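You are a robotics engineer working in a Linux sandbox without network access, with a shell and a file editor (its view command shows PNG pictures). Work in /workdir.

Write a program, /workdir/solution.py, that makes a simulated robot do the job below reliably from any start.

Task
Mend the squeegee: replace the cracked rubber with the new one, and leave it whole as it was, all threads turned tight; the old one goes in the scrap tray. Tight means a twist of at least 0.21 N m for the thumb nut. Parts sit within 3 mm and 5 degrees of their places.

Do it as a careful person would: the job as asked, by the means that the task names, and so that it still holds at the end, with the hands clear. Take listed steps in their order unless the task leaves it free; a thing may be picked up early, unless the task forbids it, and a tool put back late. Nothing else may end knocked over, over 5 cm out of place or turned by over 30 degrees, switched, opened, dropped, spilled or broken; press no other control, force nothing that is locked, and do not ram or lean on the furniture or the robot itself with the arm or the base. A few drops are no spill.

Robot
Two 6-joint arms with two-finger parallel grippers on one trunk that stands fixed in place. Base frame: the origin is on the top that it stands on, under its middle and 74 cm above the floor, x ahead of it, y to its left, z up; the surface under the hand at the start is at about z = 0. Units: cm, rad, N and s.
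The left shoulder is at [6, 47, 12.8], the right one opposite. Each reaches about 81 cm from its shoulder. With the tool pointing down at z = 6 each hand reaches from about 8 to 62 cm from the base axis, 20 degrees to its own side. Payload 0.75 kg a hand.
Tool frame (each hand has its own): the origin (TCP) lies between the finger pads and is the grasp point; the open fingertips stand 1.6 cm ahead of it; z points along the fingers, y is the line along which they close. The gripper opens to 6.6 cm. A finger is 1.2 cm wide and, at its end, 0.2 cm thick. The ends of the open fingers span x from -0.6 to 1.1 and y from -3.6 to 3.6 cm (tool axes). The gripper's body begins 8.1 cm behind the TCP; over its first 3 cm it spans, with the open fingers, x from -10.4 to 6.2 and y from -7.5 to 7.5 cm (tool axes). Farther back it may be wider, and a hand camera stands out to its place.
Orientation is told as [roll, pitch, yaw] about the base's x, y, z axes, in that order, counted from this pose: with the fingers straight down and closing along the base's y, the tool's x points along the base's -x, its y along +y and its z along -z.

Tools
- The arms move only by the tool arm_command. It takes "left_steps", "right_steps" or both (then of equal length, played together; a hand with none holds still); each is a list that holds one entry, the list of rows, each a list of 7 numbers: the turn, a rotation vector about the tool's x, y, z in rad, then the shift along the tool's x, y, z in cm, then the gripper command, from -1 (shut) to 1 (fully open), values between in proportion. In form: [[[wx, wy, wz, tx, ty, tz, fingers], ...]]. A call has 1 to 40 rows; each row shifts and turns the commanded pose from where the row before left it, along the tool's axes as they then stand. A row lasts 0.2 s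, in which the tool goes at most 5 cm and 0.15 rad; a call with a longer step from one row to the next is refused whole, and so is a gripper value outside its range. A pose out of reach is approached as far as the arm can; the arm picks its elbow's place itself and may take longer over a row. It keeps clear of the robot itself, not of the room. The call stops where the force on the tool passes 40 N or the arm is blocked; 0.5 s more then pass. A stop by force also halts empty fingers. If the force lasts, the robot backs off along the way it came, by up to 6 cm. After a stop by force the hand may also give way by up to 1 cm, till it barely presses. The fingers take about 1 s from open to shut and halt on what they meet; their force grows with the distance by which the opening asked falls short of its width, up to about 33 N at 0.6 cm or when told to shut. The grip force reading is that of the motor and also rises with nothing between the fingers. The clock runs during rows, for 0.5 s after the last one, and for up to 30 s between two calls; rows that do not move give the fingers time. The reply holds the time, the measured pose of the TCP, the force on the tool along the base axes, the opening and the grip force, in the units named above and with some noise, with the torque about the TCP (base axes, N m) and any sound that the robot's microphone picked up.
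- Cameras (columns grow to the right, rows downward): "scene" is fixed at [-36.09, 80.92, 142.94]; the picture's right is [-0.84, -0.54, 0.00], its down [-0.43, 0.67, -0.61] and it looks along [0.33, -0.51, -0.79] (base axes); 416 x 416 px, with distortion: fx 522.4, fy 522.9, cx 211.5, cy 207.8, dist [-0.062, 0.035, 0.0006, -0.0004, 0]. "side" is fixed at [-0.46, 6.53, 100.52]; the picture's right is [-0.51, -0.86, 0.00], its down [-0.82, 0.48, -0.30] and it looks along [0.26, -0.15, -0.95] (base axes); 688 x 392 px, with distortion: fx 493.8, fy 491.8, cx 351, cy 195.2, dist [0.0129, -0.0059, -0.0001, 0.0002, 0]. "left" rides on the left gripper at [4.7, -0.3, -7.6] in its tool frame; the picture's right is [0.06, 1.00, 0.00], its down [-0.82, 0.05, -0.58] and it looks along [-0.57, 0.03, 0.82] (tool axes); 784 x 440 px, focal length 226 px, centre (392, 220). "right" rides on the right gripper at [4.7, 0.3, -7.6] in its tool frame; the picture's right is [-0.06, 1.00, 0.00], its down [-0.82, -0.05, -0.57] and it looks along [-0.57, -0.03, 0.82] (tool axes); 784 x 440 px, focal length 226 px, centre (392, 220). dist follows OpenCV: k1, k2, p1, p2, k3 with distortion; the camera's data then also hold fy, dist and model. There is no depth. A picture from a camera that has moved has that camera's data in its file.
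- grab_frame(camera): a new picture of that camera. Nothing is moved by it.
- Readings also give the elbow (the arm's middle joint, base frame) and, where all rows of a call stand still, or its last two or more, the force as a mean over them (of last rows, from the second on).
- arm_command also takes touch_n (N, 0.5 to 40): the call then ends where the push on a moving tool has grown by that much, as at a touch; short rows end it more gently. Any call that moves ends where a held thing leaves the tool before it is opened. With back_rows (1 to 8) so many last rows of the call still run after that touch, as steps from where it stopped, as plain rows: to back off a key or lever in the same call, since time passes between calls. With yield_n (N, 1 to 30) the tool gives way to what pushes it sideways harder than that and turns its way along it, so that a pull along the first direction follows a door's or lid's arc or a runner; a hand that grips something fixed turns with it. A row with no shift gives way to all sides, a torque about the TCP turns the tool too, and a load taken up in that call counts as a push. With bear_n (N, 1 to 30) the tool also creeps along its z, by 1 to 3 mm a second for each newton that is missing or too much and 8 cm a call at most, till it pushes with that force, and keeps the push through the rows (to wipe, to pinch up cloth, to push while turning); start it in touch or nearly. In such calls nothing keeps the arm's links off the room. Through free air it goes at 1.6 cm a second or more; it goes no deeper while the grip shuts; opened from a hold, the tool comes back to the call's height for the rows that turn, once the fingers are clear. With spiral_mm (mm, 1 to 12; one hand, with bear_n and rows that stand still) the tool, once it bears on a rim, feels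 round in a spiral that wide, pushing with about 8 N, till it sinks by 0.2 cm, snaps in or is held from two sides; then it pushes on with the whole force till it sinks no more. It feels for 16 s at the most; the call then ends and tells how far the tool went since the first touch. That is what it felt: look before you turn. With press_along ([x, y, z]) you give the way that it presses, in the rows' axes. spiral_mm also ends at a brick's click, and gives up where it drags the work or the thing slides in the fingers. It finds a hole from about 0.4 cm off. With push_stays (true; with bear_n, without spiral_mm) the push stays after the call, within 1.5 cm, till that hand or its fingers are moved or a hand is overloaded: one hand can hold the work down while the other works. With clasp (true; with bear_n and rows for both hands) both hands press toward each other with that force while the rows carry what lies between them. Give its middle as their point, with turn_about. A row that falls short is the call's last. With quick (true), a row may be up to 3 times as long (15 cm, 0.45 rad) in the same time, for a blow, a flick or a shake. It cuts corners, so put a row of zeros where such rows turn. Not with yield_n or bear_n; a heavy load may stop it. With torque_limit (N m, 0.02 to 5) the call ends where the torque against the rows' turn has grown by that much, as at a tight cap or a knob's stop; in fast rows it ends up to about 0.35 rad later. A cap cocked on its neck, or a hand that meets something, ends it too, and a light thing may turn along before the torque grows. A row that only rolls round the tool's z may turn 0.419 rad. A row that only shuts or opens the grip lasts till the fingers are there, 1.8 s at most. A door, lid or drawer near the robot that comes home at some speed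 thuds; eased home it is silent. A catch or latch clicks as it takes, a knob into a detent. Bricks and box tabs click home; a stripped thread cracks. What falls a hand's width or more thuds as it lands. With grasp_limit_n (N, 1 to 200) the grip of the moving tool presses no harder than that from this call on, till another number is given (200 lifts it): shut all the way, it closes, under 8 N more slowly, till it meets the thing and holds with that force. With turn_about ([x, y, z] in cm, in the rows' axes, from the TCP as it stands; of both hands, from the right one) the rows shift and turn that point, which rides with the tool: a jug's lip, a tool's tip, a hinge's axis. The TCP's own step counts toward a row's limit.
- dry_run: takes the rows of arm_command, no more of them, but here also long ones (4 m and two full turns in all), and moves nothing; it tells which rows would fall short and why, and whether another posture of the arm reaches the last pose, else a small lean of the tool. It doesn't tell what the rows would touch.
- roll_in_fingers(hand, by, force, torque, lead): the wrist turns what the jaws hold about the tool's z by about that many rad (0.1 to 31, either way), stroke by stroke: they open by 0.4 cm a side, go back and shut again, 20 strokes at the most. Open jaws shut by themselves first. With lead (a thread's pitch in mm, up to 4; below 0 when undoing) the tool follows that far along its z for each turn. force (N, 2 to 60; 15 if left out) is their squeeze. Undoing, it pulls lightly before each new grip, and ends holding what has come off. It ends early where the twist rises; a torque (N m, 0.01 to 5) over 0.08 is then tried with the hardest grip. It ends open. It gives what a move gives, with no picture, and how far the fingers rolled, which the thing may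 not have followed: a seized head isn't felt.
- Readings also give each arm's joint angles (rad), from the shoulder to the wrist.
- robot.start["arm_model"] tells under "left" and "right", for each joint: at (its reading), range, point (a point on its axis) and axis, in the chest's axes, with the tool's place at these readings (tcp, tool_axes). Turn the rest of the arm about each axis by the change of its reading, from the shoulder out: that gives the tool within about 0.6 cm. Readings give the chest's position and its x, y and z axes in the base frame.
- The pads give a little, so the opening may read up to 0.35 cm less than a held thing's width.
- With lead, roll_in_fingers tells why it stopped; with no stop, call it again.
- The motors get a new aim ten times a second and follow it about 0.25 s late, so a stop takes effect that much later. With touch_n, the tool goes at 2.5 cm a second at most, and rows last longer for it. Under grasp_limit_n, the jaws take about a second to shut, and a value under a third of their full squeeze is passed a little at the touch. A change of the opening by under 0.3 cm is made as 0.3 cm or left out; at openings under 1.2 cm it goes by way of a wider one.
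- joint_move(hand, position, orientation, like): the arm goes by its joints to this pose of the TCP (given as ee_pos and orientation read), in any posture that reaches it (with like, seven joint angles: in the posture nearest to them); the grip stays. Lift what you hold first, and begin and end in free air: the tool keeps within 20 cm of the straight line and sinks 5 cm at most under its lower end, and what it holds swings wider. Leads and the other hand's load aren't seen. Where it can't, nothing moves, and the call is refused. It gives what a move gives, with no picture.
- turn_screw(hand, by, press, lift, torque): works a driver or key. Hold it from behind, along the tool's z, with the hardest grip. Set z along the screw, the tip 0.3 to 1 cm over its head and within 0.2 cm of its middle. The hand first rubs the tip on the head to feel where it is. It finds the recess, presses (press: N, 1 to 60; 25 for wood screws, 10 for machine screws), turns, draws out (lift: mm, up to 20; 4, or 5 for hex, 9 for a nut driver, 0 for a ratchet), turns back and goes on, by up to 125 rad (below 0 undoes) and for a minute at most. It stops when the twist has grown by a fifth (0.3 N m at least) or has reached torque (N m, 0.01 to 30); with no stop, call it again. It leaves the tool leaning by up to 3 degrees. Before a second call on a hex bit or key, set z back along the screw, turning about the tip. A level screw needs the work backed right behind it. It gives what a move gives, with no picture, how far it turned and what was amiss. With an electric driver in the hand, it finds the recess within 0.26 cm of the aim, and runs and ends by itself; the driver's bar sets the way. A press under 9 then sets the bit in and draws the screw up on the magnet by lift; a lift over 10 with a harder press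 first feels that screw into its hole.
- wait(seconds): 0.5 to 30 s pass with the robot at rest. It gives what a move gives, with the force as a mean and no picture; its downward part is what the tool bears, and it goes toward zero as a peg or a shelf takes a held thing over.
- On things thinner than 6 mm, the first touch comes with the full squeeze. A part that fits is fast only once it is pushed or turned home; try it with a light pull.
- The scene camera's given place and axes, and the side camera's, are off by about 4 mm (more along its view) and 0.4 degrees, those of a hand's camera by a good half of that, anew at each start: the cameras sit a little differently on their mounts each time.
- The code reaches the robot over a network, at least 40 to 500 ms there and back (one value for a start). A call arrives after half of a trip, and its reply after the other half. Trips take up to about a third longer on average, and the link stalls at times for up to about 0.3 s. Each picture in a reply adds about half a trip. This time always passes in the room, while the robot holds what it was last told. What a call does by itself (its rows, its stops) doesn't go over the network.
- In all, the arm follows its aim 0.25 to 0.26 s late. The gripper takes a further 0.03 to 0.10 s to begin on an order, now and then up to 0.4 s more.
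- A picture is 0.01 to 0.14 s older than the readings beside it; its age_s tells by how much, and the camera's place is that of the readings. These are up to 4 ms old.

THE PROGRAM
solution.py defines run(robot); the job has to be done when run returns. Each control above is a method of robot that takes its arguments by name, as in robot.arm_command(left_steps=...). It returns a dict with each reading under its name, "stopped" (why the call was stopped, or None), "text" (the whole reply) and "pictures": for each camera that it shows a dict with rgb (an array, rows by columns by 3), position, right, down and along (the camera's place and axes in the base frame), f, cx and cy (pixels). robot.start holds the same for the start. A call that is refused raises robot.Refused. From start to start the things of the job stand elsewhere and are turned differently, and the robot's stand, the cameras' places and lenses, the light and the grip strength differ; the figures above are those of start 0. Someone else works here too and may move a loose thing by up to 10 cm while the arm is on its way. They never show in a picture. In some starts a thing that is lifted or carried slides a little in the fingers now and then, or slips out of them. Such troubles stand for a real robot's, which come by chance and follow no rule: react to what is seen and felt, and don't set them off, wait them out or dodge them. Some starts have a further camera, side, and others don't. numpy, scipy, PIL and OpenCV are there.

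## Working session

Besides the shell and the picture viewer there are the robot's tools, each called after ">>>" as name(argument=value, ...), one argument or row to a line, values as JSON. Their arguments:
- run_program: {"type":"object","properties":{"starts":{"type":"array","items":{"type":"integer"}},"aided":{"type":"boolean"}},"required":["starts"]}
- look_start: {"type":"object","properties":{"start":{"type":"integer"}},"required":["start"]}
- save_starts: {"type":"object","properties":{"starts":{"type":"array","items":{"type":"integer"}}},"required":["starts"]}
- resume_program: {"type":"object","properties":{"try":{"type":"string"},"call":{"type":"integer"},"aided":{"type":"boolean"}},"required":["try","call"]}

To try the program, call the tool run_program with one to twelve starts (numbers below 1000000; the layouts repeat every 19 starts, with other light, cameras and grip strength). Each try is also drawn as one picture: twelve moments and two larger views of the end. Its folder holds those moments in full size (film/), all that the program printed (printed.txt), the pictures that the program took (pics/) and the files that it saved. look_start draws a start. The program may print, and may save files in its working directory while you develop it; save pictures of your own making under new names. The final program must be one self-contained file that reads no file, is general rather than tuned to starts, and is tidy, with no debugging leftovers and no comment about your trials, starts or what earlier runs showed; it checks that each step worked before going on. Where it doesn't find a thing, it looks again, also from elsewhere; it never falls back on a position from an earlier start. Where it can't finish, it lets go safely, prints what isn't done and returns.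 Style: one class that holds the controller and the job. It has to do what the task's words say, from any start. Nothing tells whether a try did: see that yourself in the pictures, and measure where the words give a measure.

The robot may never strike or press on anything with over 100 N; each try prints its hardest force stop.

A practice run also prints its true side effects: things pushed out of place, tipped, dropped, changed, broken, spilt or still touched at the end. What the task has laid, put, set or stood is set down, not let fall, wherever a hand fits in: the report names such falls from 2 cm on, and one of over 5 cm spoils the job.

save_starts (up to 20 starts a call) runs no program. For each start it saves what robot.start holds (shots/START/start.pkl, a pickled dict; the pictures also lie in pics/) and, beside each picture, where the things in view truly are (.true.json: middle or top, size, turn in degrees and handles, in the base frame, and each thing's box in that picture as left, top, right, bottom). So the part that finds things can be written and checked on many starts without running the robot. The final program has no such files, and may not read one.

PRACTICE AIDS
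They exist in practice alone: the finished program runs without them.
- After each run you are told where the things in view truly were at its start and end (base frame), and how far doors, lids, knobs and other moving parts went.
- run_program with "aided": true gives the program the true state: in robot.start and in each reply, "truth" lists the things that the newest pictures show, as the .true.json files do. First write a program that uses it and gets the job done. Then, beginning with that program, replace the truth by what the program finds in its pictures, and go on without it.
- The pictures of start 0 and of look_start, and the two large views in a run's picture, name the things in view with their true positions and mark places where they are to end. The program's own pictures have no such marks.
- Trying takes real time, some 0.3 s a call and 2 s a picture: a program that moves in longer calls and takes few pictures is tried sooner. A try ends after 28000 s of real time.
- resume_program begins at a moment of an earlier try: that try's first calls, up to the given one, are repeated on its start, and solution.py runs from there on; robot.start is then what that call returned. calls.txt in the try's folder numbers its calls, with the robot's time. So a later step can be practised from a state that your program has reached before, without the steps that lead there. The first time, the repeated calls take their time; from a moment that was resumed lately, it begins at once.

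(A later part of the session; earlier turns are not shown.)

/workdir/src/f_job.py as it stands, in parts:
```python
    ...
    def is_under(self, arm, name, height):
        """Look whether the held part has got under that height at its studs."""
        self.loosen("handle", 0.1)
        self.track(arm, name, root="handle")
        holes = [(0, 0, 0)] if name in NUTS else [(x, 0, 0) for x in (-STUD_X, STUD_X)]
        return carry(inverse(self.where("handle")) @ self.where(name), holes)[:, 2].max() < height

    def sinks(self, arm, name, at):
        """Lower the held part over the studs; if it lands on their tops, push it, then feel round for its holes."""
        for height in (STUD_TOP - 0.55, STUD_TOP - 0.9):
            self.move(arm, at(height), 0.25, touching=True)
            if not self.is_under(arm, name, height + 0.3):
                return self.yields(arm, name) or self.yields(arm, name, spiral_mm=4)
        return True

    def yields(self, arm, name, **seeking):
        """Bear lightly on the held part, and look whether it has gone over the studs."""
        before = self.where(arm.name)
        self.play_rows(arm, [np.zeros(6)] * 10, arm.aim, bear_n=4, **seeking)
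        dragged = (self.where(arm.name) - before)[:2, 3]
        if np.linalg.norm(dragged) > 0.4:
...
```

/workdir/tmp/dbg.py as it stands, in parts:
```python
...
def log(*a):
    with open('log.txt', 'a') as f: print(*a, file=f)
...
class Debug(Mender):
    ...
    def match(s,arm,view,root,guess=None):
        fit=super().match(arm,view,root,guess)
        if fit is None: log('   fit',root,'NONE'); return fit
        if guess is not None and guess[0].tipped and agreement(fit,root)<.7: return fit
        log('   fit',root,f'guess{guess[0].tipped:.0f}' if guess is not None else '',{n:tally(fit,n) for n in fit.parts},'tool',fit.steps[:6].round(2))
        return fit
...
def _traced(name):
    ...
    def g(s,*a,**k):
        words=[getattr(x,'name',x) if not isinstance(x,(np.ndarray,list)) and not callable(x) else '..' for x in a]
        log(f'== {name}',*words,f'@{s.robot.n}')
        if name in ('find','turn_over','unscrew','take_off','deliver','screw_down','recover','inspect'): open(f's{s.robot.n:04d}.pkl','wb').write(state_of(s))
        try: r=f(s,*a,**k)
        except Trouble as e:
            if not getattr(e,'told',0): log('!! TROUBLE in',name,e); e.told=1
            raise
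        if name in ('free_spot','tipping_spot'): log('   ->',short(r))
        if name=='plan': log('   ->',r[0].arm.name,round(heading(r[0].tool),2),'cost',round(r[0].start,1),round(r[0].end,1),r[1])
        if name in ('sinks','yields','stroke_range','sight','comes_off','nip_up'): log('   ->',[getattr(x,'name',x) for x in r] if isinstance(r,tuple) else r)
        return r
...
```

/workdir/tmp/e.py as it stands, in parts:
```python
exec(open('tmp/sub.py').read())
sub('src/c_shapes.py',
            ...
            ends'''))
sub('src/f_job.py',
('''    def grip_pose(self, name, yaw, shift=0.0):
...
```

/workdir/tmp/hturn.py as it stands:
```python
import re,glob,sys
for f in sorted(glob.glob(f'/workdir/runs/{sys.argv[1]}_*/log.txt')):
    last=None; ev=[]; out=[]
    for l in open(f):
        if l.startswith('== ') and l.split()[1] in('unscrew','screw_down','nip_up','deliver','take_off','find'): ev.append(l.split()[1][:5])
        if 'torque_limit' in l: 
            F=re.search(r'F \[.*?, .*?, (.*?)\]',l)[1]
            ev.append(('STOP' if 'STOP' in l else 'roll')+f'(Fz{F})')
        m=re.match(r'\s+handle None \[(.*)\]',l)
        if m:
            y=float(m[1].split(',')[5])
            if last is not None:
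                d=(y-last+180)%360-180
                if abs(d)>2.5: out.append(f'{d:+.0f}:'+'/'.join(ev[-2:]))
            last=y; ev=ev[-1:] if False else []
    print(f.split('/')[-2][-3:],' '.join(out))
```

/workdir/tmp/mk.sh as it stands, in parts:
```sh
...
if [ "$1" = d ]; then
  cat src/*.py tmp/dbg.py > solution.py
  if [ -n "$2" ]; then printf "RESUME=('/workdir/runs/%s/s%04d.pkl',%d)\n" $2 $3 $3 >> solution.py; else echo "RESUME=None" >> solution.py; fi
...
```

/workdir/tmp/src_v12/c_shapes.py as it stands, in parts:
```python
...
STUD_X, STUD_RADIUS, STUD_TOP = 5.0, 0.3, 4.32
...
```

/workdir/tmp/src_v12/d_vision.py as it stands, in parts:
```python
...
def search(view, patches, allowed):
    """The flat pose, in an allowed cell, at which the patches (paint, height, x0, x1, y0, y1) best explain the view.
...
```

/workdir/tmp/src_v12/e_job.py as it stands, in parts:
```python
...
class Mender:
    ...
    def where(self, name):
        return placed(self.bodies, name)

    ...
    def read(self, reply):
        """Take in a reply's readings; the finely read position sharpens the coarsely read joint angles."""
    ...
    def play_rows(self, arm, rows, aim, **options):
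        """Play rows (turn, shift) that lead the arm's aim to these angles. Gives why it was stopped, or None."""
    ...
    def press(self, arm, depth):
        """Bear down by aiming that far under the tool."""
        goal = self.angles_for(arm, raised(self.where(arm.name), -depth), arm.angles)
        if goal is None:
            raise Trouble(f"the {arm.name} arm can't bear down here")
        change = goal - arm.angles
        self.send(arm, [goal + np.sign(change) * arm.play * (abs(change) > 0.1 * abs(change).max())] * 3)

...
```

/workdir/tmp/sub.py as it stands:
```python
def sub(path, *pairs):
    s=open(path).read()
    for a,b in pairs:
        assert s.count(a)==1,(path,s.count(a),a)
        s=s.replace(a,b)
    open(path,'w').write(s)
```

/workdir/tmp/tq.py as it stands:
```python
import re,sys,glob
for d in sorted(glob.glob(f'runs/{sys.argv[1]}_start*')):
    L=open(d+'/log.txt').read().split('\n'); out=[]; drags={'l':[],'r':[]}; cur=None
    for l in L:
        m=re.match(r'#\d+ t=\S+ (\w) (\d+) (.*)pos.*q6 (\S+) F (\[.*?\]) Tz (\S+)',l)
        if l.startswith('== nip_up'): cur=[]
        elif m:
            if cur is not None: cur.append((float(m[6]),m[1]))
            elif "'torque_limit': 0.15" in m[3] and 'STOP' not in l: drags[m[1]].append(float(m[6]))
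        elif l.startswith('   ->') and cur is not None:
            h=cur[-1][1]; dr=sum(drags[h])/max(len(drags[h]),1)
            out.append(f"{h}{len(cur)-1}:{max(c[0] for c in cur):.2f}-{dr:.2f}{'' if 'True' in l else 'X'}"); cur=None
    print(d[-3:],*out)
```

>>> run_program(
  starts=[188,189,190,191,192,193,194,195,196,197,198,199],
  aided=false,
)

```text
start 188: the program ran to its end; ended at 1084 s after 630 calls; force stops 0; side effects: none; picture: runs/058_start188/film.png
truly, at the start (base frame, cm): squeegee handle middle [21.3, -9.9, 2.2], turned -134.0 degrees; new rubber middle [23.6, -33.5, 0.5], turned -102.0 degrees; clamp strip middle [19.0, -7.6, 2.2], turned -134.0 degrees; thumb nut middle [22.4, -4.1, 3.3], turned -134.0 degrees; thumb nut middle [15.5, -11.2, 3.3], turned -134.0 degrees; cracked rubber middle [18.0, -6.7, 1.4], turned -134.0 degrees; scrap top [23.1, 16.0, 0.4], turned -106.0 degrees; squeegee leaflet middle [45.5, -4.8, 13.3], turned -89.0 degrees; scrap tray middle [23.1, 16.0, 1.3], turned -106.0 degrees
truly, at the end (base frame, cm): squeegee handle middle [21.9, -9.7, 2.2], turned -141.0 degrees; new rubber middle [19.1, -6.1, 1.3], turned -140.0 degrees; clamp strip middle [19.9, -7.2, 2.2], turned -140.0 degrees; thumb nut middle [23.7, -4.0, 3.3], turned -143.0 degrees; thumb nut middle [16.0, -10.4, 3.3], turned 170.0 degrees; cracked rubber middle [22.9, 16.1, 0.9], turned -106.0 degrees; scrap top [23.1, 16.0, 0.4], turned -106.0 degrees; scrap tray middle [23.1, 16.0, 1.3], turned -106.0 degrees; lid middle [52.0, 79.0, 8.1], turned -80.0 degrees; empty brown ink tub middle [52.0, 79.0, 4.1], turned -80.0 degrees
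The squeegee is mended.

start 189: the program ran to its end; ended at 1254 s after 717 calls; force stops 0; side effects: none; picture: runs/058_start189/film.png
truly, at the start (base frame, cm): squeegee handle middle [18.6, -12.0, 2.2], turned -26.0 degrees; new rubber middle [37.5, -37.1, 0.5], turned -75.0 degrees; clamp strip middle [17.2, -14.9, 2.2], turned -26.0 degrees; thumb nut middle [12.7, -12.7, 3.3], turned -26.0 degrees; thumb nut middle [21.7, -17.1, 3.3], turned -26.0 degrees; cracked rubber middle [16.6, -16.2, 1.4], turned -26.0 degrees; scrap top [8.2, 21.4, 0.4], turned -79.0 degrees; lid middle [52.0, 79.0, 8.1], turned -80.0 degrees; empty brown ink tub middle [52.0, 79.0, 4.1], turned -80.0 degrees
truly, at the end (base frame, cm): squeegee handle middle [19.6, -11.1, 2.2], turned -31.0 degrees; new rubber middle [17.4, -15.2, 1.3], turned -31.0 degrees; clamp strip middle [18.1, -13.9, 2.2], turned -31.0 degrees; thumb nut middle [13.7, -11.4, 3.3], turned -10.0 degrees; thumb nut middle [22.3, -16.5, 3.3], turned -2.0 degrees; cracked rubber middle [8.4, 21.4, 0.9], turned -80.0 degrees; scrap top [8.2, 21.4, 0.4], turned -79.0 degrees; scrap tray middle [8.2, 21.4, 1.3], turned -79.0 degrees; lid middle [52.0, 79.0, 8.1], turned -80.0 degrees; empty brown ink tub middle [52.0, 79.0, 4.1], turned -80.0 degrees
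Trouble: the right arm was stopped (stopped in row 10 (right hand): the held thing left the tool; the commanded pose is now the measured one).
Trouble: the right arm was stopped (stopped in row 5 (right hand): the held thing left the tool; the commanded pose is now the measured one).
The squeegee is mended.

start 190: the program ran to its end; ended at 971 s after 616 calls; force stops 0; side effects: none; picture: runs/058_start190/film.png
truly, at the start (base frame, cm): squeegee handle middle [28.7, -7.7, 2.2], turned -112.0 degrees; new rubber middle [24.8, -29.3, 0.5], turned -131.0 degrees; clamp strip middle [25.7, -6.5, 2.2], turned -112.0 degrees; thumb nut middle [27.5, -1.8, 3.3], turned -112.0 degrees; thumb nut middle [23.8, -11.1, 3.3], turned -112.0 degrees; cracked rubber middle [24.4, -5.9, 1.4], turned -112.0 degrees; scrap top [32.6, 21.9, 0.4], turned -79.0 degrees; squeegee leaflet middle [54.8, -5.0, 13.3], turned -85.0 degrees; scrap tray middle [32.6, 21.9, 1.3], turned -79.0 degrees
truly, at the end (base frame, cm): squeegee handle middle [27.2, -7.1, 2.2], turned -128.0 degrees; new rubber middle [23.5, -4.4, 1.3], turned -128.0 degrees; clamp strip middle [24.5, -5.1, 2.2], turned -128.0 degrees; thumb nut middle [27.6, -1.2, 3.3], turned -87.0 degrees; thumb nut middle [21.5, -9.1, 3.3], turned -134.0 degrees; cracked rubber middle [32.1, 21.6, 0.9], turned -80.0 degrees; scrap top [32.6, 21.9, 0.4], turned -79.0 degrees; scrap tray middle [32.6, 21.9, 1.3], turned -79.0 degrees
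The squeegee is mended.

start 191: the program ran to its end; ended at 915 s after 598 calls; force stops 0; side effects: none; picture: runs/058_start191/film.png
truly, at the start (base frame, cm): squeegee handle middle [25.0, 4.3, 2.2], turned -81.0 degrees; new rubber middle [34.4, -32.1, 0.5], turned 105.0 degrees; clamp strip middle [21.8, 3.8, 2.2], turned -81.0 degrees; thumb nut middle [21.0, 8.8, 3.3], turned -81.0 degrees; thumb nut middle [22.5, -1.1, 3.3], turned -81.0 degrees; cracked rubber middle [20.4, 3.6, 1.4], turned -81.0 degrees; scrap top [28.9, 31.5, 0.4], turned -96.0 degrees; scrap tray middle [28.9, 31.5, 1.3], turned -96.0 degrees; squeegee leaflet middle [58.5, 7.9, 13.3], turned -78.0 degrees
truly, at the end (base frame, cm): squeegee handle middle [25.3, 3.5, 2.2], turned -88.0 degrees; new rubber middle [20.7, 3.5, 1.3], turned -88.0 degrees; clamp strip middle [22.0, 3.5, 2.2], turned -88.0 degrees; thumb nut middle [21.9, 8.4, 3.3], turned -89.0 degrees; thumb nut middle [22.2, -1.6, 3.3], turned -93.0 degrees; cracked rubber middle [28.8, 31.3, 0.9], turned -96.0 degrees; scrap top [28.9, 31.5, 0.4], turned -96.0 degrees; scrap tray middle [28.9, 31.5, 1.3], turned -96.0 degrees
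The squeegee is mended.

start 192: the program ran to its end; ended at 1081 s after 646 calls; force stops 0; side effects: none; picture: runs/058_start192/film.png
truly, at the start (base frame, cm): squeegee handle middle [37.0, 1.9, 2.2], turned -8.0 degrees; new rubber middle [27.0, -29.7, 0.5], turned -25.0 degrees; clamp strip middle [36.6, -1.3, 2.2], turned -8.0 degrees; thumb nut middle [31.6, -0.6, 3.3], turned -8.0 degrees; thumb nut middle [41.5, -2.0, 3.3], turned -8.0 degrees; cracked rubber middle [36.4, -2.7, 1.4], turned -8.0 degrees; scrap top [43.6, 22.4, 0.4], turned -90.0 degrees; scrap tray middle [43.6, 22.4, 1.3], turned -90.0 degrees; squeegee leaflet middle [62.9, -2.3, 13.3], turned -96.0 degrees
truly, at the end (base frame, cm): squeegee handle middle [39.3, 2.2, 2.2], turned -24.0 degrees; new rubber middle [37.4, -2.0, 1.3], turned -24.0 degrees; clamp strip middle [38.1, -0.8, 2.2], turned -24.0 degrees; thumb nut middle [33.5, 1.2, 3.3], turned -8.0 degrees; thumb nut middle [42.6, -2.8, 3.3], turned -114.0 degrees; cracked rubber middle [43.5, 22.4, 0.9], turned -90.0 degrees; scrap top [43.6, 22.4, 0.4], turned -90.0 degrees; scrap tray middle [43.6, 22.4, 1.3], turned -90.0 degrees
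The squeegee is mended.

start 193: the program ran to its end; ended at 1316 s after 679 calls; force stops 0; side effects: none; picture: runs/058_start193/film.png
truly, at the start (base frame, cm): squeegee handle middle [11.9, -18.2, 2.2], turned -83.0 degrees; new rubber middle [30.6, -6.8, 0.5], turned -164.0 degrees; clamp strip middle [8.7, -18.5, 2.2], turned -83.0 degrees; thumb nut middle [8.1, -13.6, 3.3], turned -83.0 degrees; thumb nut middle [9.2, -23.5, 3.3], turned -83.0 degrees; cracked rubber middle [7.3, -18.7, 1.4], turned -83.0 degrees; scrap top [15.4, 17.4, 0.4], turned -81.0 degrees; lid middle [57.0, 79.0, 8.1], turned -80.0 degrees; squeegee leaflet middle [53.4, -9.2, 13.3], turned -89.0 degrees; empty brown ink tub middle [57.0, 79.0, 4.1], turned -80.0 degrees
truly, at the end (base frame, cm): squeegee handle middle [11.9, -18.1, 2.2], turned -97.0 degrees; new rubber middle [7.4, -17.4, 1.3], turned -97.0 degrees; clamp strip middle [8.6, -17.6, 2.2], turned -98.0 degrees; thumb nut middle [9.3, -12.7, 3.3], turned -109.0 degrees; thumb nut middle [8.0, -22.6, 3.3], turned -81.0 degrees; cracked rubber middle [15.5, 17.6, 0.9], turned 99.0 degrees; scrap top [15.5, 17.4, 0.4], turned -81.0 degrees; scrap tray middle [15.5, 17.4, 1.3], turned -81.0 degrees; lid middle [57.0, 79.0, 8.1], turned -80.0 degrees
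The squeegee is mended.

start 194: the program ran to its end; ended at 1146 s after 605 calls; force stops 0; side effects: none; picture: runs/058_start194/film.png
truly, at the start (base frame, cm): squeegee handle middle [35.1, 3.7, 2.2], turned -55.0 degrees; new rubber middle [26.5, -24.7, 0.5], turned 129.0 degrees; clamp strip middle [32.5, 1.9, 2.2], turned -55.0 degrees; thumb nut middle [29.6, 5.9, 3.3], turned -55.0 degrees; thumb nut middle [35.4, -2.2, 3.3], turned -55.0 degrees; cracked rubber middle [31.3, 1.0, 1.4], turned -55.0 degrees; scrap top [32.0, 29.3, 0.4], turned -110.0 degrees; scrap tray middle [32.0, 29.3, 1.3], turned -110.0 degrees; squeegee leaflet middle [56.8, 8.8, 13.3], turned -89.0 degrees
truly, at the end (base frame, cm): squeegee handle middle [35.8, 1.9, 2.2], turned -72.0 degrees; new rubber middle [31.4, 0.3, 1.3], turned -72.0 degrees; clamp strip middle [32.7, 0.8, 2.2], turned -72.0 degrees; thumb nut middle [31.1, 5.6, 3.3], turned -34.0 degrees; thumb nut middle [34.3, -3.9, 3.3], turned -29.0 degrees; cracked rubber middle [32.2, 28.9, 0.9], turned -110.0 degrees; scrap top [32.0, 29.3, 0.4], turned -110.0 degrees; scrap tray middle [32.0, 29.3, 1.3], turned -110.0 degrees
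The squeegee is mended.

start 195: the program ran to its end; ended at 1183 s after 619 calls; force stops 0; side effects: none; picture: runs/058_start195/film.png
truly, at the start (base frame, cm): squeegee handle middle [15.0, -23.1, 2.2], turned -98.0 degrees; new rubber middle [32.0, -24.3, 0.5], turned -47.0 degrees; clamp strip middle [11.8, -22.7, 2.2], turned -98.0 degrees; thumb nut middle [12.5, -17.7, 3.3], turned -98.0 degrees; thumb nut middle [11.1, -27.6, 3.3], turned -98.0 degrees; cracked rubber middle [10.4, -22.5, 1.4], turned -98.0 degrees; scrap top [24.2, -0.5, 0.4], turned 17.0 degrees; lid middle [62.0, 79.0, 8.1], turned -80.0 degrees; empty brown ink tub middle [62.0, 79.0, 4.1], turned -80.0 degrees; scrap tray middle [24.2, -0.5, 1.3], turned 17.0 degrees
truly, at the end (base frame, cm): squeegee handle middle [16.4, -21.9, 2.2], turned -93.0 degrees; new rubber middle [11.9, -21.5, 1.3], turned -93.0 degrees; clamp strip middle [13.3, -21.8, 2.2], turned -93.0 degrees; thumb nut middle [13.5, -16.7, 3.3], turned -62.0 degrees; thumb nut middle [12.9, -26.7, 3.3], turned -25.0 degrees; cracked rubber middle [24.1, -0.5, 0.9], turned -163.0 degrees; scrap top [24.2, -0.6, 0.4], turned 17.0 degrees
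Trouble: the right arm was stopped (stopped in row 6 (right hand): the held thing left the tool; the commanded pose is now the measured one).
Trouble: the right arm was stopped (stopped in row 8 (right hand): the held thing left the tool; the commanded pose is now the measured one).
The squeegee is mended.

start 196: the program ran to its end; ended at 907 s after 577 calls; force stops 0; side effects: none; picture: runs/058_start196/film.png
truly, at the start (base frame, cm): squeegee handle middle [20.6, -2.9, 2.2], turned -62.0 degrees; new rubber middle [16.8, -23.1, 0.5], turned 30.0 degrees; clamp strip middle [17.7, -4.4, 2.2], turned -62.0 degrees; thumb nut middle [15.4, 0.0, 3.3], turned -62.0 degrees; thumb nut middle [20.1, -8.8, 3.3], turned -62.0 degrees; cracked rubber middle [16.5, -5.0, 1.4], turned -62.0 degrees; scrap top [16.0, 24.3, 0.4], turned -81.0 degrees; squeegee leaflet middle [50.5, 8.6, 13.3], turned -83.0 degrees; scrap tray middle [16.0, 24.3, 1.3], turned -81.0 degrees
truly, at the end (base frame, cm): squeegee handle middle [21.5, -2.9, 2.2], turned -67.0 degrees; new rubber middle [17.3, -4.6, 1.3], turned -67.0 degrees; clamp strip middle [18.5, -4.1, 2.2], turned -67.0 degrees; thumb nut middle [16.5, 0.4, 3.3], turned -69.0 degrees; thumb nut middle [20.5, -8.8, 3.3], turned -78.0 degrees; cracked rubber middle [16.0, 24.2, 0.9], turned -81.0 degrees; scrap top [16.0, 24.3, 0.4], turned -81.0 degrees; scrap tray middle [16.0, 24.3, 1.3], turned -81.0 degrees
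The squeegee is mended.

start 197: the program ran to its end; ended at 1029 s after 589 calls; force stops 0; side effects: none; picture: runs/058_start197/film.png
truly, at the start (base frame, cm): squeegee handle middle [14.8, -4.0, 2.2], turned -101.0 degrees; new rubber middle [16.3, -24.1, 0.5], turned -29.0 degrees; clamp strip middle [11.7, -3.4, 2.2], turned -101.0 degrees; thumb nut middle [12.6, 1.5, 3.3], turned -101.0 degrees; thumb nut middle [10.7, -8.3, 3.3], turned -101.0 degrees; cracked rubber middle [10.3, -3.1, 1.4], turned -101.0 degrees; scrap top [22.1, 22.0, 0.4], turned -76.0 degrees; squeegee leaflet middle [49.3, -7.2, 13.3], turned -89.0 degrees; scrap tray middle [22.1, 22.0, 1.3], turned -76.0 degrees
truly, at the end (base frame, cm): squeegee handle middle [14.3, -3.4, 2.2], turned -109.0 degrees; new rubber middle [10.0, -1.9, 1.3], turned -109.0 degrees; clamp strip middle [11.4, -2.2, 2.2], turned -109.0 degrees; thumb nut middle [12.9, 2.4, 3.3], turned -95.0 degrees; thumb nut middle [9.6, -7.0, 3.3], turned -53.0 degrees; cracked rubber middle [22.0, 21.8, 0.9], turned -76.0 degrees; scrap top [22.1, 22.0, 0.4], turned -76.0 degrees; scrap tray middle [22.1, 22.0, 1.3], turned -76.0 degrees
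The squeegee is mended.

start 198: the program ran to its end; ended at 991 s after 647 calls; force stops 0; side effects: none; picture: runs/058_start198/film.png
truly, at the start (base frame, cm): squeegee handle middle [24.5, -2.5, 2.2], turned -101.0 degrees; new rubber middle [42.0, 4.4, 0.5], turned -56.0 degrees; clamp strip middle [21.3, -1.9, 2.2], turned -101.0 degrees; thumb nut middle [22.2, 3.1, 3.3], turned -101.0 degrees; thumb nut middle [20.4, -6.8, 3.3], turned -101.0 degrees; cracked rubber middle [20.0, -1.6, 1.4], turned -101.0 degrees; scrap top [26.1, 27.3, 0.4], turned -92.0 degrees; scrap tray middle [26.1, 27.3, 1.3], turned -92.0 degrees; squeegee leaflet middle [61.9, -4.1, 13.3], turned -90.0 degrees
truly, at the end (base frame, cm): squeegee handle middle [22.5, -3.0, 2.2], turned -116.0 degrees; new rubber middle [18.4, -0.9, 1.3], turned -116.0 degrees; clamp strip middle [19.6, -1.6, 2.2], turned -116.0 degrees; thumb nut middle [21.7, 2.9, 3.3], turned -61.0 degrees; thumb nut middle [17.4, -6.1, 3.3], turned -110.0 degrees; cracked rubber middle [25.9, 27.4, 0.9], turned -92.0 degrees; scrap top [26.1, 27.3, 0.4], turned -92.0 degrees; scrap tray middle [26.1, 27.3, 1.3], turned -92.0 degrees
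Trouble: the second thumb nut doesn't show where it should be.
Trouble: the second thumb nut isn't where it was.
The squeegee is mended.

start 199: the program ran to its end; ended at 986 s after 594 calls; force stops 0; side effects: none; picture: runs/058_start199/film.png
truly, at the start (base frame, cm): squeegee handle middle [22.7, -9.4, 2.2], turned -86.0 degrees; new rubber middle [39.5, -5.2, 0.5], turned 129.0 degrees; clamp strip middle [19.5, -9.6, 2.2], turned -86.0 degrees; thumb nut middle [19.2, -4.6, 3.3], turned -86.0 degrees; thumb nut middle [19.8, -14.6, 3.3], turned -86.0 degrees; cracked rubber middle [18.1, -9.7, 1.4], turned -86.0 degrees; scrap top [29.7, 16.9, 0.4], turned 153.0 degrees; scrap tray middle [29.7, 16.9, 1.3], turned 153.0 degrees; squeegee leaflet middle [63.2, 18.4, 13.3], turned -94.0 degrees
truly, at the end (base frame, cm): squeegee handle middle [23.4, -9.6, 2.2], turned -101.0 degrees; new rubber middle [18.9, -8.6, 1.3], turned -101.0 degrees; clamp strip middle [20.2, -8.9, 2.2], turned -101.0 degrees; thumb nut middle [21.2, -4.1, 3.3], turned -52.0 degrees; thumb nut middle [19.2, -13.9, 3.3], turned -75.0 degrees; cracked rubber middle [29.5, 16.8, 0.9], turned -27.0 degrees; scrap top [29.7, 16.9, 0.4], turned 153.0 degrees; scrap tray middle [29.7, 16.9, 1.3], turned 153.0 degrees
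The squeegee is mended.
```

```bash
cd /workdir && python tmp/tq.py 058; python - <<'E'
import glob,re
for f in sorted(glob.glob(f'runs/058_*/log.txt')):
    L=open(f).read().split('\n')
    for i,l in enumerate(L):
        if 'bear_n' in l:
            who=[x for x in L[:i] if x.startswith('== sinks')][-1].split()[3]
            ms=[x for x in L[i+1:i+25] if x.startswith('     to')][:2]
            ok=[x for x in L[i+1:i+12] if x.startswith('   ->')][:1]
            h=[re.search(r'on handle (.*)',x)[1] for x in L[i+1:i+8] if 'on handle' in x][:1]
            print(f[14:17],who,'SP' if 'spiral' in l else '  ',re.search(r'F \[.*?\]',l)[0],'STOP' in l,ok and ok[0][6:],h,[re.search(r'miss (\[.*?\])',m)[1] for m in ms][-1:])
E
grep -c "== nip_up" runs/058_*/log.txt | cut -d: -f2 | tr '\n' ' '; python tmp/hturn.py 058 | cut -c1-260
```

```text
188 r7:0.45-0.07 r13:0.41-0.07 r14:0.56-0.07 r7:0.49-0.07
189 r13:0.52-0.03 r10:0.32-0.03 r7:0.41-0.03 r11:0.41-0.03
190 r16:0.28-0.04X r6:0.55-0.04 r8:0.34-0.04 r8:0.47-0.04 r10:0.52-0.04
191 l10:0.39-0.02 l11:0.46-0.02 l11:0.39-0.02 l3:0.40-0.02
192 r9:0.43-0.05 r13:0.42-0.04 r11:0.46-0.04 r3:0.37-0.04
193 r16:0.43-0.07X r9:0.52-0.07 r7:0.40-0.06 r8:0.49-0.06 r15:0.54-0.06
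194 l6:0.43-0.04 r14:0.43-0.03 l7:0.45-0.04 r5:0.44-0.03
195 r11:0.31-0.05 r10:0.57-0.06 r5:0.53-0.06 r7:0.59-0.06
196 r8:0.52-0.01 r6:0.45-0.00 r7:0.47-0.00 r7:0.44-0.00
197 r3:0.50-0.03 r13:0.46-0.03 r3:0.58-0.03 r4:0.36-0.03
198 r16:0.48-0.04X r3:0.49-0.04 r4:0.46-0.04 r3:0.47-0.04 r6:0.50-0.04
199 r13:0.46-0.03 r15:0.45-0.02 r5:0.28-0.02 r7:0.53-0.02
188 nut1    F [0.4, 1.1, 8.2] False False ['[4.85, -0.03, 4.3, -0.47, 0.01, 0.3]'] ['[-1.9  1.   1.9]']
188 nut1 SP F [0.1, 0.2, 4.0] True True ['[5.13, -0.07, 3.28, -0.23, 0.63, 1.99]'] ['[-1.9  1.   1.9]']
192 nut0    F [2.6, 6.4, 11.7] False True ['[-5.0, 0.0, 3.33, 1.28, 0.41, 1.07]'] ['[ 0.2 -4.1 14.1]']
192 nut1    F [9.2, 10.6, 12.4] False False ['[5.21, 0.21, 4.33, 0.12, -1.2, 59.74]'] ['[-0.1  0.1 -0.4]']
192 nut1 SP F [-1.7, -2.1, 0.2] True True ['[5.04, 0.07, 3.31, 0.53, -0.81, 61.39]'] ['[0.3 0.7 5.5]']
193 nut0    F [0.6, 0.6, 10.0] False False ['[-5.35, -0.03, 4.14, 0.12, 3.77, 179.96]'] ['[2.  0.1 3. ]']
193 nut0 SP F [-0.2, -2.8, -2.5] True True ['[-4.98, -0.01, 3.37, -0.16, 0.02, 179.85]'] ['[2.  0.1 3. ]']
194 strip    F [1.8, -5.7, 12.2] False True ['[0.18, -0.01, 1.81, -0.03, 0.05, -0.43]'] ['[ 3.5  2.3 17. ]']
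194 nut0    F [1.7, -2.7, 5.8] False False ['[-4.55, -0.1, 4.16, 0.05, 0.04, -0.05]'] ['[2.8 1.2 4.4]']
194 nut0 SP F [2.0, -3.4, 2.3] True True ['[-5.02, 0.01, 3.25, 0.16, -0.2, 0.1]'] ['[2.8 1.2 4.4]']
195 nut0    F [-0.6, -1.7, 5.7] False False ['[-5.15, 0.21, 4.27, 0.17, 0.02, -179.84]'] ['[ 2.3 -0.8  3. ]']
195 nut0 SP F [-1.2, -3.0, 1.0] True True ['[-5.1, -0.06, 3.28, -0.53, -0.43, 179.62]'] ['[ 2.3 -0.8  3. ]']
195 nut1    F [-0.1, -2.8, 8.3] False False ['[4.85, 0.16, 4.37, -0.22, -2.78, -59.89]'] ['[-0.3 -0.  -2.1]']
195 nut1 SP F [-0.8, -0.2, 5.8] True True ['[4.97, 0.1, 3.58, -0.41, -3.06, -59.32]'] ['[-1.1  2.   0.2]']
196 nut1    F [0.9, 1.8, 8.9] False True ['[5.04, 0.03, 3.37, -0.38, 0.41, -90.52]'] ['[-0.2  1.9  7.1]']
197 strip    F [-0.6, -1.3, 8.5] False False ['[-0.07, -0.04, 4.36, 0.12, 0.11, -0.25]'] ['[ 1.1 -0.2  5.9]']
197 strip SP F [-0.2, -3.4, 0.4] True True ['[-0.18, 0.11, 1.76, 0.27, 0.02, -0.03]'] ['[ 1.1 -0.2  5.9]']
199 new    F [-0.7, -1.0, 10.6] False False ['[-0.1, -1.41, 4.34, 0.24, -0.4, -0.26]'] ['[ 1.7 -0.4  1.6]']
199 new SP F [-0.1, 1.0, 2.2] True True ['[-0.03, -1.2, 0.93, 0.69, 0.11, 0.18]'] ['[ 1.7 -0.4  1.6]']
4 4 5 4 4 5 4 4 4 4 5 4 188 
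189 
190 -3:STOP(Fz-0.6) -4:nip_u/deliv -3:nip_u/screw
191 -3:nip_u/screw
192 -7:nip_u
193 -4:nip_u -3:STOP(Fz0.9)
194 -9:STOP(Fz3.0) -6:nip_u
195 +6:STOP(Fz0.5)
196 -3:nip_u/screw
197 -6:nip_u/screw
198 -8:STOP(Fz4.0) -5:find/deliv +4:STOP(Fz0.8) -4:nip_u/screw
199 -5:nip_u/deliv -4:nip_u
```

```bash
cd /workdir && python - <<'E'
exec(open('tmp/sub.py').read())
sub('src/f_job.py',
('''                return self.yields(arm, name) or self.yields(arm, name, spiral_mm=4)
        return True

    def yields(self, arm, name, **seeking):
        """Bear lightly on the held part, and look whether it has gone over the studs."""
        before = self.where(arm.name)
        self.play_rows(arm, [np.zeros(6)] * 10, arm.aim, bear_n=4, **seeking)
''','''                self.press(arm, 1.1)
                return self.is_under(arm, name, STUD_TOP - 0.45) or self.feels_on(arm, name)
        return True

    def feels_on(self, arm, name):
        """Feel round in a spiral with the held part, and look whether it has gone over the studs."""
        before = self.where(arm.name)
        self.play_rows(arm, [np.zeros(6)] * 3, arm.aim, bear_n=4, spiral_mm=4)
'''))
s=open('tmp/dbg.py').read().replace("'yields'","'feels_on'"); open('tmp/dbg.py','w').write(s)
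E
cat > tmp/sinks.py <<'E'
import glob,re,sys
for f in sorted(glob.glob(f'runs/{sys.argv[1]}_*/log.txt')):
    L=open(f).read().split('\n')
    for i,l in enumerate(L):
        if l.startswith('== sinks'):
            j=next(k for k in range(i+1,len(L)) if L[k].startswith(('== ','!!')) and 'feels_on' not in L[k])
            B=L[i:j]; e=next((k for k,x in enumerate(B) if x.startswith('   ->')),len(B))
            P=[x for x in B[:e] if re.match(r'#\d+ t=\S+ \w 3 ',x)]
            if P: print(f[14:17],l.split()[3],[('SP' if 'spiral' in x else '')+re.search(r'F \[.*?\]',x)[0][2:]+('stop' if 'STOP' in x else '') for x in P],[float(re.search(r'on handle \[.*?, .*?, (.*?),',x)[1]) for x in B[:e] if 'on handle' in x],B[e][6:] if e<len(B) else L[j][:60],[re.search(r'miss (\[.*?\])',x)[1] for x in B[e:] if x.startswith('     to')][1:2])
E
tmp/mk.sh d
```

```text
(no output)
```

>>> run_program(
  starts=[216,217,218,219,220,221,222,223,224,225,226,227],
  aided=false,
)

```text
start 216: the program ran to its end; ended at 936 s after 589 calls; force stops 0; side effects: none; picture: runs/059_start216/film.png
truly, at the start (base frame, cm): squeegee handle middle [14.8, -4.0, 2.2], turned -101.0 degrees; new rubber middle [16.3, -24.1, 0.5], turned -29.0 degrees; clamp strip middle [11.7, -3.4, 2.2], turned -101.0 degrees; thumb nut middle [12.6, 1.5, 3.3], turned -101.0 degrees; thumb nut middle [10.7, -8.3, 3.3], turned -101.0 degrees; cracked rubber middle [10.3, -3.1, 1.4], turned -101.0 degrees; scrap top [22.1, 22.0, 0.4], turned -76.0 degrees; squeegee leaflet middle [49.3, -7.2, 13.3], turned -89.0 degrees; scrap tray middle [22.1, 22.0, 1.3], turned -76.0 degrees
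truly, at the end (base frame, cm): squeegee handle middle [14.3, -4.8, 2.2], turned -108.0 degrees; new rubber middle [9.9, -3.4, 1.3], turned -108.0 degrees; clamp strip middle [11.2, -3.7, 2.2], turned -107.0 degrees; thumb nut middle [12.7, 1.0, 3.3], turned -27.0 degrees; thumb nut middle [9.6, -8.6, 3.3], turned -47.0 degrees; cracked rubber middle [21.8, 21.8, 0.9], turned -76.0 degrees; scrap top [22.1, 22.0, 0.4], turned -76.0 degrees; scrap tray middle [22.1, 22.0, 1.3], turned -76.0 degrees
The squeegee is mended.

start 217: the program ran to its end; ended at 1202 s after 583 calls; force stops 0; side effects: none; picture: runs/059_start217/film.png
truly, at the start (base frame, cm): squeegee handle middle [24.5, -2.5, 2.2], turned -101.0 degrees; new rubber middle [42.0, 4.4, 0.5], turned -56.0 degrees; clamp strip middle [21.3, -1.9, 2.2], turned -101.0 degrees; thumb nut middle [22.2, 3.1, 3.3], turned -101.0 degrees; thumb nut middle [20.4, -6.8, 3.3], turned -101.0 degrees; cracked rubber middle [20.0, -1.6, 1.4], turned -101.0 degrees; scrap top [26.1, 27.3, 0.4], turned -92.0 degrees; scrap tray middle [26.1, 27.3, 1.3], turned -92.0 degrees; squeegee leaflet middle [61.9, -4.1, 13.3], turned -90.0 degrees
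truly, at the end (base frame, cm): squeegee handle middle [24.5, -1.6, 2.2], turned -108.0 degrees; new rubber middle [20.1, -0.2, 1.3], turned -108.0 degrees; clamp strip middle [21.4, -0.6, 2.2], turned -108.0 degrees; thumb nut middle [23.0, 4.2, 3.3], turned -37.0 degrees; thumb nut middle [19.9, -5.3, 3.3], turned -105.0 degrees; cracked rubber middle [26.1, 27.3, 0.9], turned -91.0 degrees; scrap top [26.1, 27.3, 0.4], turned -92.0 degrees; scrap tray middle [26.1, 27.3, 1.3], turned -92.0 degrees
The squeegee is mended.

start 218: the program ran to its end; ended at 1971 s after 833 calls; force stops 0; side effects: none; picture: runs/059_start218/film.png
truly, at the start (base frame, cm): squeegee handle middle [22.7, -9.4, 2.2], turned -86.0 degrees; new rubber middle [39.5, -5.2, 0.5], turned 129.0 degrees; clamp strip middle [19.5, -9.6, 2.2], turned -86.0 degrees; thumb nut middle [19.2, -4.6, 3.3], turned -86.0 degrees; thumb nut middle [19.8, -14.6, 3.3], turned -86.0 degrees; cracked rubber middle [18.1, -9.7, 1.4], turned -86.0 degrees; scrap top [29.7, 16.9, 0.4], turned 153.0 degrees; scrap tray middle [29.7, 16.9, 1.3], turned 153.0 degrees; squeegee leaflet middle [63.2, 18.4, 13.3], turned -94.0 degrees
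truly, at the end (base frame, cm): squeegee handle middle [23.2, -9.1, 2.2], turned -87.0 degrees; new rubber middle [29.5, -8.4, 1.9], turned 93.0 degrees; clamp strip middle [47.8, -16.7, 0.4], turned 95.0 degrees; thumb nut middle [33.6, -10.9, 0.8], turned -42.0 degrees; thumb nut middle [17.8, -24.0, 0.8], turned 12.0 degrees; cracked rubber middle [29.5, 16.9, 0.9], turned -27.0 degrees; scrap top [29.7, 16.9, 0.4], turned 153.0 degrees; scrap tray middle [29.7, 16.9, 1.3], turned 153.0 degrees
Trouble: the squeegee isn't where it was.
Trouble: the squeegee can't be found.
Trouble: the squeegee can't be found.
Trouble: the squeegee can't be found.
Trouble: the squeegee can't be found.
Trouble: the squeegee can't be found.
Trouble: the squeegee can't be found.
Trouble: the squeegee can't be found.
Trouble: the squeegee can't be found.
Trouble: the squeegee can't be found.
Not done: find the squeegee; fit the clamp strip; fit the first thumb nut; screw down the first thumb nut; fit the second thumb nut; screw down the second thumb nut; tighten again the first thumb nut; tighten again the second thumb nut; check the squeegee; check the scrap tray.

start 219: the program ran to its end; ended at 1081 s after 738 calls; force stops 0; side effects: none; picture: runs/059_start219/film.png
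truly, at the start (base frame, cm): squeegee handle middle [19.6, -28.0, 2.2], turned -94.0 degrees; new rubber middle [54.4, -36.1, 0.5], turned -172.0 degrees; clamp strip middle [16.4, -27.8, 2.2], turned -94.0 degrees; thumb nut middle [16.7, -22.8, 3.3], turned -94.0 degrees; thumb nut middle [16.0, -32.8, 3.3], turned -94.0 degrees; cracked rubber middle [15.0, -27.7, 1.4], turned -94.0 degrees; scrap top [31.4, 17.5, 0.4], turned -100.0 degrees; scrap tray middle [31.4, 17.5, 1.3], turned -100.0 degrees; lid middle [67.0, 79.0, 8.1], turned -80.0 degrees
truly, at the end (base frame, cm): squeegee handle middle [21.0, -27.2, 2.2], turned -95.0 degrees; new rubber middle [16.4, -26.8, 1.3], turned -95.0 degrees; clamp strip middle [17.8, -26.9, 2.2], turned -95.0 degrees; thumb nut middle [18.2, -21.9, 3.3], turned -112.0 degrees; thumb nut middle [17.3, -31.8, 3.3], turned 137.0 degrees; cracked rubber middle [31.4, 17.4, 0.9], turned -100.0 degrees; scrap top [31.4, 17.5, 0.4], turned -100.0 degrees; scrap tray middle [31.4, 17.5, 1.3], turned -100.0 degrees
Trouble: the first thumb nut doesn't show where it should be.
Trouble: the first thumb nut has been moved.
The squeegee is mended.

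start 220: the program ran to its end; ended at 1236 s after 739 calls; force stops 0; side effects: none; picture: runs/059_start220/film.png
truly, at the start (base frame, cm): squeegee handle middle [21.8, 1.4, 2.2], turned -109.0 degrees; new rubber middle [22.0, -23.3, 0.5], turned 175.0 degrees; clamp strip middle [18.7, 2.4, 2.2], turned -109.0 degrees; thumb nut middle [20.3, 7.1, 3.3], turned -109.0 degrees; thumb nut middle [17.1, -2.3, 3.3], turned -109.0 degrees; cracked rubber middle [17.4, 2.9, 1.4], turned -109.0 degrees; scrap top [26.7, 30.2, 0.4], turned -76.0 degrees; squeegee leaflet middle [49.7, -3.9, 13.3], turned -81.0 degrees; scrap tray middle [26.7, 30.2, 1.3], turned -76.0 degrees
truly, at the end (base frame, cm): squeegee handle middle [19.1, -1.8, 2.2], turned -122.0 degrees; new rubber middle [15.2, 0.7, 1.3], turned -122.0 degrees; clamp strip middle [16.4, 0.0, 2.2], turned -121.0 degrees; thumb nut middle [19.0, 4.1, 3.3], turned 54.0 degrees; thumb nut middle [13.7, -4.3, 3.3], turned -114.0 degrees; cracked rubber middle [26.6, 30.2, 0.9], turned -76.0 degrees; scrap top [26.7, 30.1, 0.4], turned -76.0 degrees; scrap tray middle [26.7, 30.1, 1.3], turned -76.0 degrees
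Trouble: the left arm was stopped (stopped in row 8 (left hand): the held thing left the tool; the commanded pose is now the measured one).
Trouble: the left arm was stopped (stopped in row 15 (left hand): the held thing left the tool; the commanded pose is now the measured one).
Trouble: the squeegee doesn't show where it should be.
The squeegee is mended.

start 221: the program ran to its end; ended at 1308 s after 768 calls; force stops 0; side effects: none; picture: runs/059_start221/film.png
truly, at the start (base frame, cm): squeegee handle middle [35.6, -19.6, 2.2], turned -125.0 degrees; new rubber middle [22.5, -41.4, 0.5], turned -58.0 degrees; clamp strip middle [32.9, -17.8, 2.2], turned -125.0 degrees; thumb nut middle [35.8, -13.7, 3.3], turned -125.0 degrees; thumb nut middle [30.1, -21.9, 3.3], turned -125.0 degrees; cracked rubber middle [31.8, -17.0, 1.4], turned -125.0 degrees; scrap top [29.3, 21.7, 0.4], turned -102.0 degrees; scrap tray middle [29.3, 21.7, 1.3], turned -102.0 degrees; lid middle [67.0, 79.0, 8.1], turned -80.0 degrees
truly, at the end (base frame, cm): squeegee handle middle [34.5, -19.7, 2.2], turned -134.0 degrees; new rubber middle [31.1, -16.6, 1.3], turned -134.0 degrees; clamp strip middle [32.2, -17.5, 2.2], turned -134.0 degrees; thumb nut middle [35.7, -13.9, 3.3], turned 154.0 degrees; thumb nut middle [28.7, -21.0, 3.3], turned -175.0 degrees; cracked rubber middle [29.2, 21.5, 0.9], turned -102.0 degrees; scrap top [29.3, 21.7, 0.4], turned -102.0 degrees; scrap tray middle [29.3, 21.7, 1.3], turned -102.0 degrees; squeegee leaflet middle [61.6, -18.9, 13.3], turned -82.0 degrees
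Trouble: the right arm was stopped (stopped in row 6 (right hand): the held thing left the tool; the commanded pose is now the measured one).
Trouble: the fingers missed the clamp strip.
Trouble: the clamp strip doesn't show where it should be.
Trouble: the fingers missed the clamp strip.
Trouble: the cracked rubber doesn't lie where it was put.
Trouble: the clamp strip isn't where it was.
Trouble: the clamp strip has been moved.
The squeegee is mended.

start 222: the program ran to its end; ended at 1094 s after 616 calls; force stops 0; side effects: none; picture: runs/059_start222/film.png
truly, at the start (base frame, cm): squeegee handle middle [21.4, -16.3, 2.2], turned -99.0 degrees; new rubber middle [26.6, -36.1, 0.5], turned -142.0 degrees; clamp strip middle [18.1, -15.8, 2.2], turned -99.0 degrees; thumb nut middle [18.9, -10.9, 3.3], turned -99.0 degrees; thumb nut middle [17.4, -20.8, 3.3], turned -99.0 degrees; cracked rubber middle [16.8, -15.6, 1.4], turned -99.0 degrees; scrap top [22.6, 8.9, 0.4], turned -106.0 degrees; squeegee leaflet middle [54.7, -23.7, 13.3], turned -101.0 degrees; lid middle [62.0, 74.0, 8.1], turned -80.0 degrees; empty brown ink tub middle [62.0, 74.0, 4.1], turned -80.0 degrees
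truly, at the end (base frame, cm): squeegee handle middle [21.9, -16.8, 2.2], turned -98.0 degrees; new rubber middle [17.2, -16.1, 1.3], turned -98.0 degrees; clamp strip middle [18.6, -16.3, 2.2], turned -98.0 degrees; thumb nut middle [19.3, -11.4, 3.3], turned -94.0 degrees; thumb nut middle [17.9, -21.3, 3.3], turned -65.0 degrees; cracked rubber middle [22.7, 8.8, 0.9], turned -106.0 degrees; scrap top [22.6, 9.0, 0.4], turned -106.0 degrees; squeegee leaflet middle [54.7, -23.7, 13.3], turned -101.0 degrees; lid middle [62.0, 74.0, 8.1], turned -80.0 degrees; scrap tray middle [22.6, 9.0, 1.3], turned -106.0 degrees
The squeegee is mended.

start 223: the program ran to its end; ended at 1058 s after 621 calls; force stops 0; side effects: none; picture: runs/059_start223/film.png
truly, at the start (base frame, cm): squeegee handle middle [16.1, 5.1, 2.2], turned -68.0 degrees; new rubber middle [29.3, -34.0, 0.5], turned 52.0 degrees; clamp strip middle [13.1, 3.8, 2.2], turned -68.0 degrees; thumb nut middle [11.2, 8.5, 3.3], turned -68.0 degrees; thumb nut middle [15.0, -0.8, 3.3], turned -68.0 degrees; cracked rubber middle [11.8, 3.3, 1.4], turned -68.0 degrees; scrap top [32.6, 30.3, 0.4], turned -101.0 degrees; squeegee leaflet middle [52.9, -7.1, 13.3], turned -80.0 degrees; scrap tray middle [32.6, 30.3, 1.3], turned -101.0 degrees
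truly, at the end (base frame, cm): squeegee handle middle [15.9, 6.4, 2.2], turned -76.0 degrees; new rubber middle [11.5, 5.2, 1.3], turned -75.0 degrees; clamp strip middle [12.8, 5.5, 2.2], turned -76.0 degrees; thumb nut middle [11.5, 10.4, 3.3], turned -86.0 degrees; thumb nut middle [14.0, 0.7, 3.3], turned -139.0 degrees; cracked rubber middle [32.5, 30.1, 0.9], turned -101.0 degrees; scrap top [32.6, 30.3, 0.4], turned -101.0 degrees; scrap tray middle [32.6, 30.3, 1.3], turned -101.0 degrees
The squeegee is mended.

start 224: the program ran to its end; ended at 969 s after 636 calls; force stops 0; side effects: none; picture: runs/059_start224/film.png
truly, at the start (base frame, cm): squeegee handle middle [26.4, 7.5, 2.2], turned -144.0 degrees; new rubber middle [26.3, -18.3, 0.5], turned 127.0 degrees; clamp strip middle [24.6, 10.1, 2.2], turned -144.0 degrees; thumb nut middle [28.6, 13.0, 3.3], turned -144.0 degrees; thumb nut middle [20.5, 7.2, 3.3], turned -144.0 degrees; cracked rubber middle [23.7, 11.2, 1.4], turned -144.0 degrees; scrap top [24.1, 34.2, 0.4], turned -106.0 degrees; squeegee leaflet middle [52.9, -5.9, 13.3], turned -92.0 degrees; scrap tray middle [24.1, 34.2, 1.3], turned -106.0 degrees
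truly, at the end (base frame, cm): squeegee handle middle [26.2, 8.1, 2.2], turned -156.0 degrees; new rubber middle [24.3, 12.2, 1.3], turned -156.0 degrees; clamp strip middle [25.0, 11.0, 2.2], turned -156.0 degrees; thumb nut middle [29.5, 13.1, 3.3], turned -122.0 degrees; thumb nut middle [20.3, 9.0, 3.3], turned -124.0 degrees; cracked rubber middle [24.0, 33.8, 0.9], turned -105.0 degrees; scrap top [24.0, 34.2, 0.4], turned -106.0 degrees; scrap tray middle [24.0, 34.2, 1.3], turned -106.0 degrees
The squeegee is mended.

start 225: the program ran to its end; ended at 1085 s after 662 calls; force stops 0; side effects: none; picture: runs/059_start225/film.png
truly, at the start (base frame, cm): squeegee handle middle [33.8, 2.5, 2.2], turned -78.0 degrees; new rubber middle [54.6, -17.1, 0.5], turned -123.0 degrees; clamp strip middle [30.6, 1.9, 2.2], turned -78.0 degrees; thumb nut middle [29.6, 6.8, 3.3], turned -78.0 degrees; thumb nut middle [31.6, -3.0, 3.3], turned -78.0 degrees; cracked rubber middle [29.2, 1.6, 1.4], turned -78.0 degrees; scrap top [28.5, 26.5, 0.4], turned -87.0 degrees; scrap tray middle [28.5, 26.5, 1.3], turned -87.0 degrees; squeegee leaflet middle [57.5, 16.2, 13.3], turned -86.0 degrees
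truly, at the end (base frame, cm): squeegee handle middle [34.5, 2.3, 2.2], turned -88.0 degrees; new rubber middle [29.9, 2.1, 1.3], turned -88.0 degrees; clamp strip middle [31.3, 2.2, 2.2], turned -88.0 degrees; thumb nut middle [31.1, 7.1, 3.3], turned -121.0 degrees; thumb nut middle [31.4, -2.8, 3.3], turned -48.0 degrees; cracked rubber middle [28.3, 26.3, 0.9], turned -87.0 degrees; scrap top [28.5, 26.5, 0.4], turned -87.0 degrees; scrap tray middle [28.5, 26.5, 1.3], turned -87.0 degrees; squeegee leaflet middle [57.5, 16.2, 13.3], turned -86.0 degrees
Trouble: the left arm was stopped (stopped in row 9 (left hand): the held thing left the tool; the commanded pose is now the measured one).
Trouble: the left arm was stopped (stopped in row 10 (left hand): the held thing left the tool; the commanded pose is now the measured one).
Trouble: the left arm was stopped (stopped in row 6 (left hand): the held thing left the tool; the commanded pose is now the measured one).
The squeegee is mended.

start 226: the program ran to its end; ended at 1044 s after 631 calls; force stops 0; side effects: none; picture: runs/059_start226/film.png
truly, at the start (base frame, cm): squeegee handle middle [21.3, -9.9, 2.2], turned -134.0 degrees; new rubber middle [23.6, -33.5, 0.5], turned -102.0 degrees; clamp strip middle [19.0, -7.6, 2.2], turned -134.0 degrees; thumb nut middle [22.4, -4.1, 3.3], turned -134.0 degrees; thumb nut middle [15.5, -11.2, 3.3], turned -134.0 degrees; cracked rubber middle [18.0, -6.7, 1.4], turned -134.0 degrees; scrap top [23.1, 16.0, 0.4], turned -106.0 degrees; squeegee leaflet middle [45.5, -4.8, 13.3], turned -89.0 degrees; scrap tray middle [23.1, 16.0, 1.3], turned -106.0 degrees
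truly, at the end (base frame, cm): squeegee handle middle [21.5, -9.4, 2.2], turned -142.0 degrees; new rubber middle [18.7, -5.7, 1.3], turned -142.0 degrees; clamp strip middle [19.7, -6.8, 2.2], turned -142.0 degrees; thumb nut middle [23.5, -3.7, 3.3], turned -92.0 degrees; thumb nut middle [15.6, -9.9, 3.3], turned -169.0 degrees; cracked rubber middle [22.9, 15.8, 0.9], turned -106.0 degrees; scrap top [23.1, 16.0, 0.4], turned -106.0 degrees; scrap tray middle [23.1, 16.0, 1.3], turned -106.0 degrees; lid middle [52.0, 79.0, 8.1], turned -80.0 degrees; empty brown ink tub middle [52.0, 79.0, 4.1], turned -80.0 degrees
Trouble: the right arm was stopped (stopped in row 6 (right hand): the held thing left the tool; the commanded pose is now the measured one).
The squeegee is mended.

start 227: the program ran to its end; ended at 1025 s after 658 calls; force stops 0; side effects: none; picture: runs/059_start227/film.png
truly, at the start (base frame, cm): squeegee handle middle [18.6, -12.0, 2.2], turned -26.0 degrees; new rubber middle [37.5, -37.1, 0.5], turned -75.0 degrees; clamp strip middle [17.2, -14.9, 2.2], turned -26.0 degrees; thumb nut middle [12.7, -12.7, 3.3], turned -26.0 degrees; thumb nut middle [21.7, -17.1, 3.3], turned -26.0 degrees; cracked rubber middle [16.6, -16.2, 1.4], turned -26.0 degrees; scrap top [8.2, 21.3, 0.4], turned -79.0 degrees; squeegee leaflet middle [44.2, -3.1, 13.3], turned -98.0 degrees; scrap tray middle [8.2, 21.3, 1.3], turned -79.0 degrees
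truly, at the end (base frame, cm): squeegee handle middle [20.0, -14.0, 2.2], turned -33.0 degrees; new rubber middle [17.5, -17.9, 1.3], turned -32.0 degrees; clamp strip middle [18.2, -16.8, 2.2], turned -33.0 degrees; thumb nut middle [14.0, -14.0, 3.3], turned -35.0 degrees; thumb nut middle [22.4, -19.4, 3.3], turned -79.0 degrees; cracked rubber middle [8.4, 21.3, 0.9], turned 100.0 degrees; scrap top [8.2, 21.3, 0.4], turned -80.0 degrees; scrap tray middle [8.2, 21.3, 1.3], turned -80.0 degrees
Trouble: the cracked rubber doesn't show where it should be.
Trouble: the cracked rubber has been moved.
The squeegee is mended.
```

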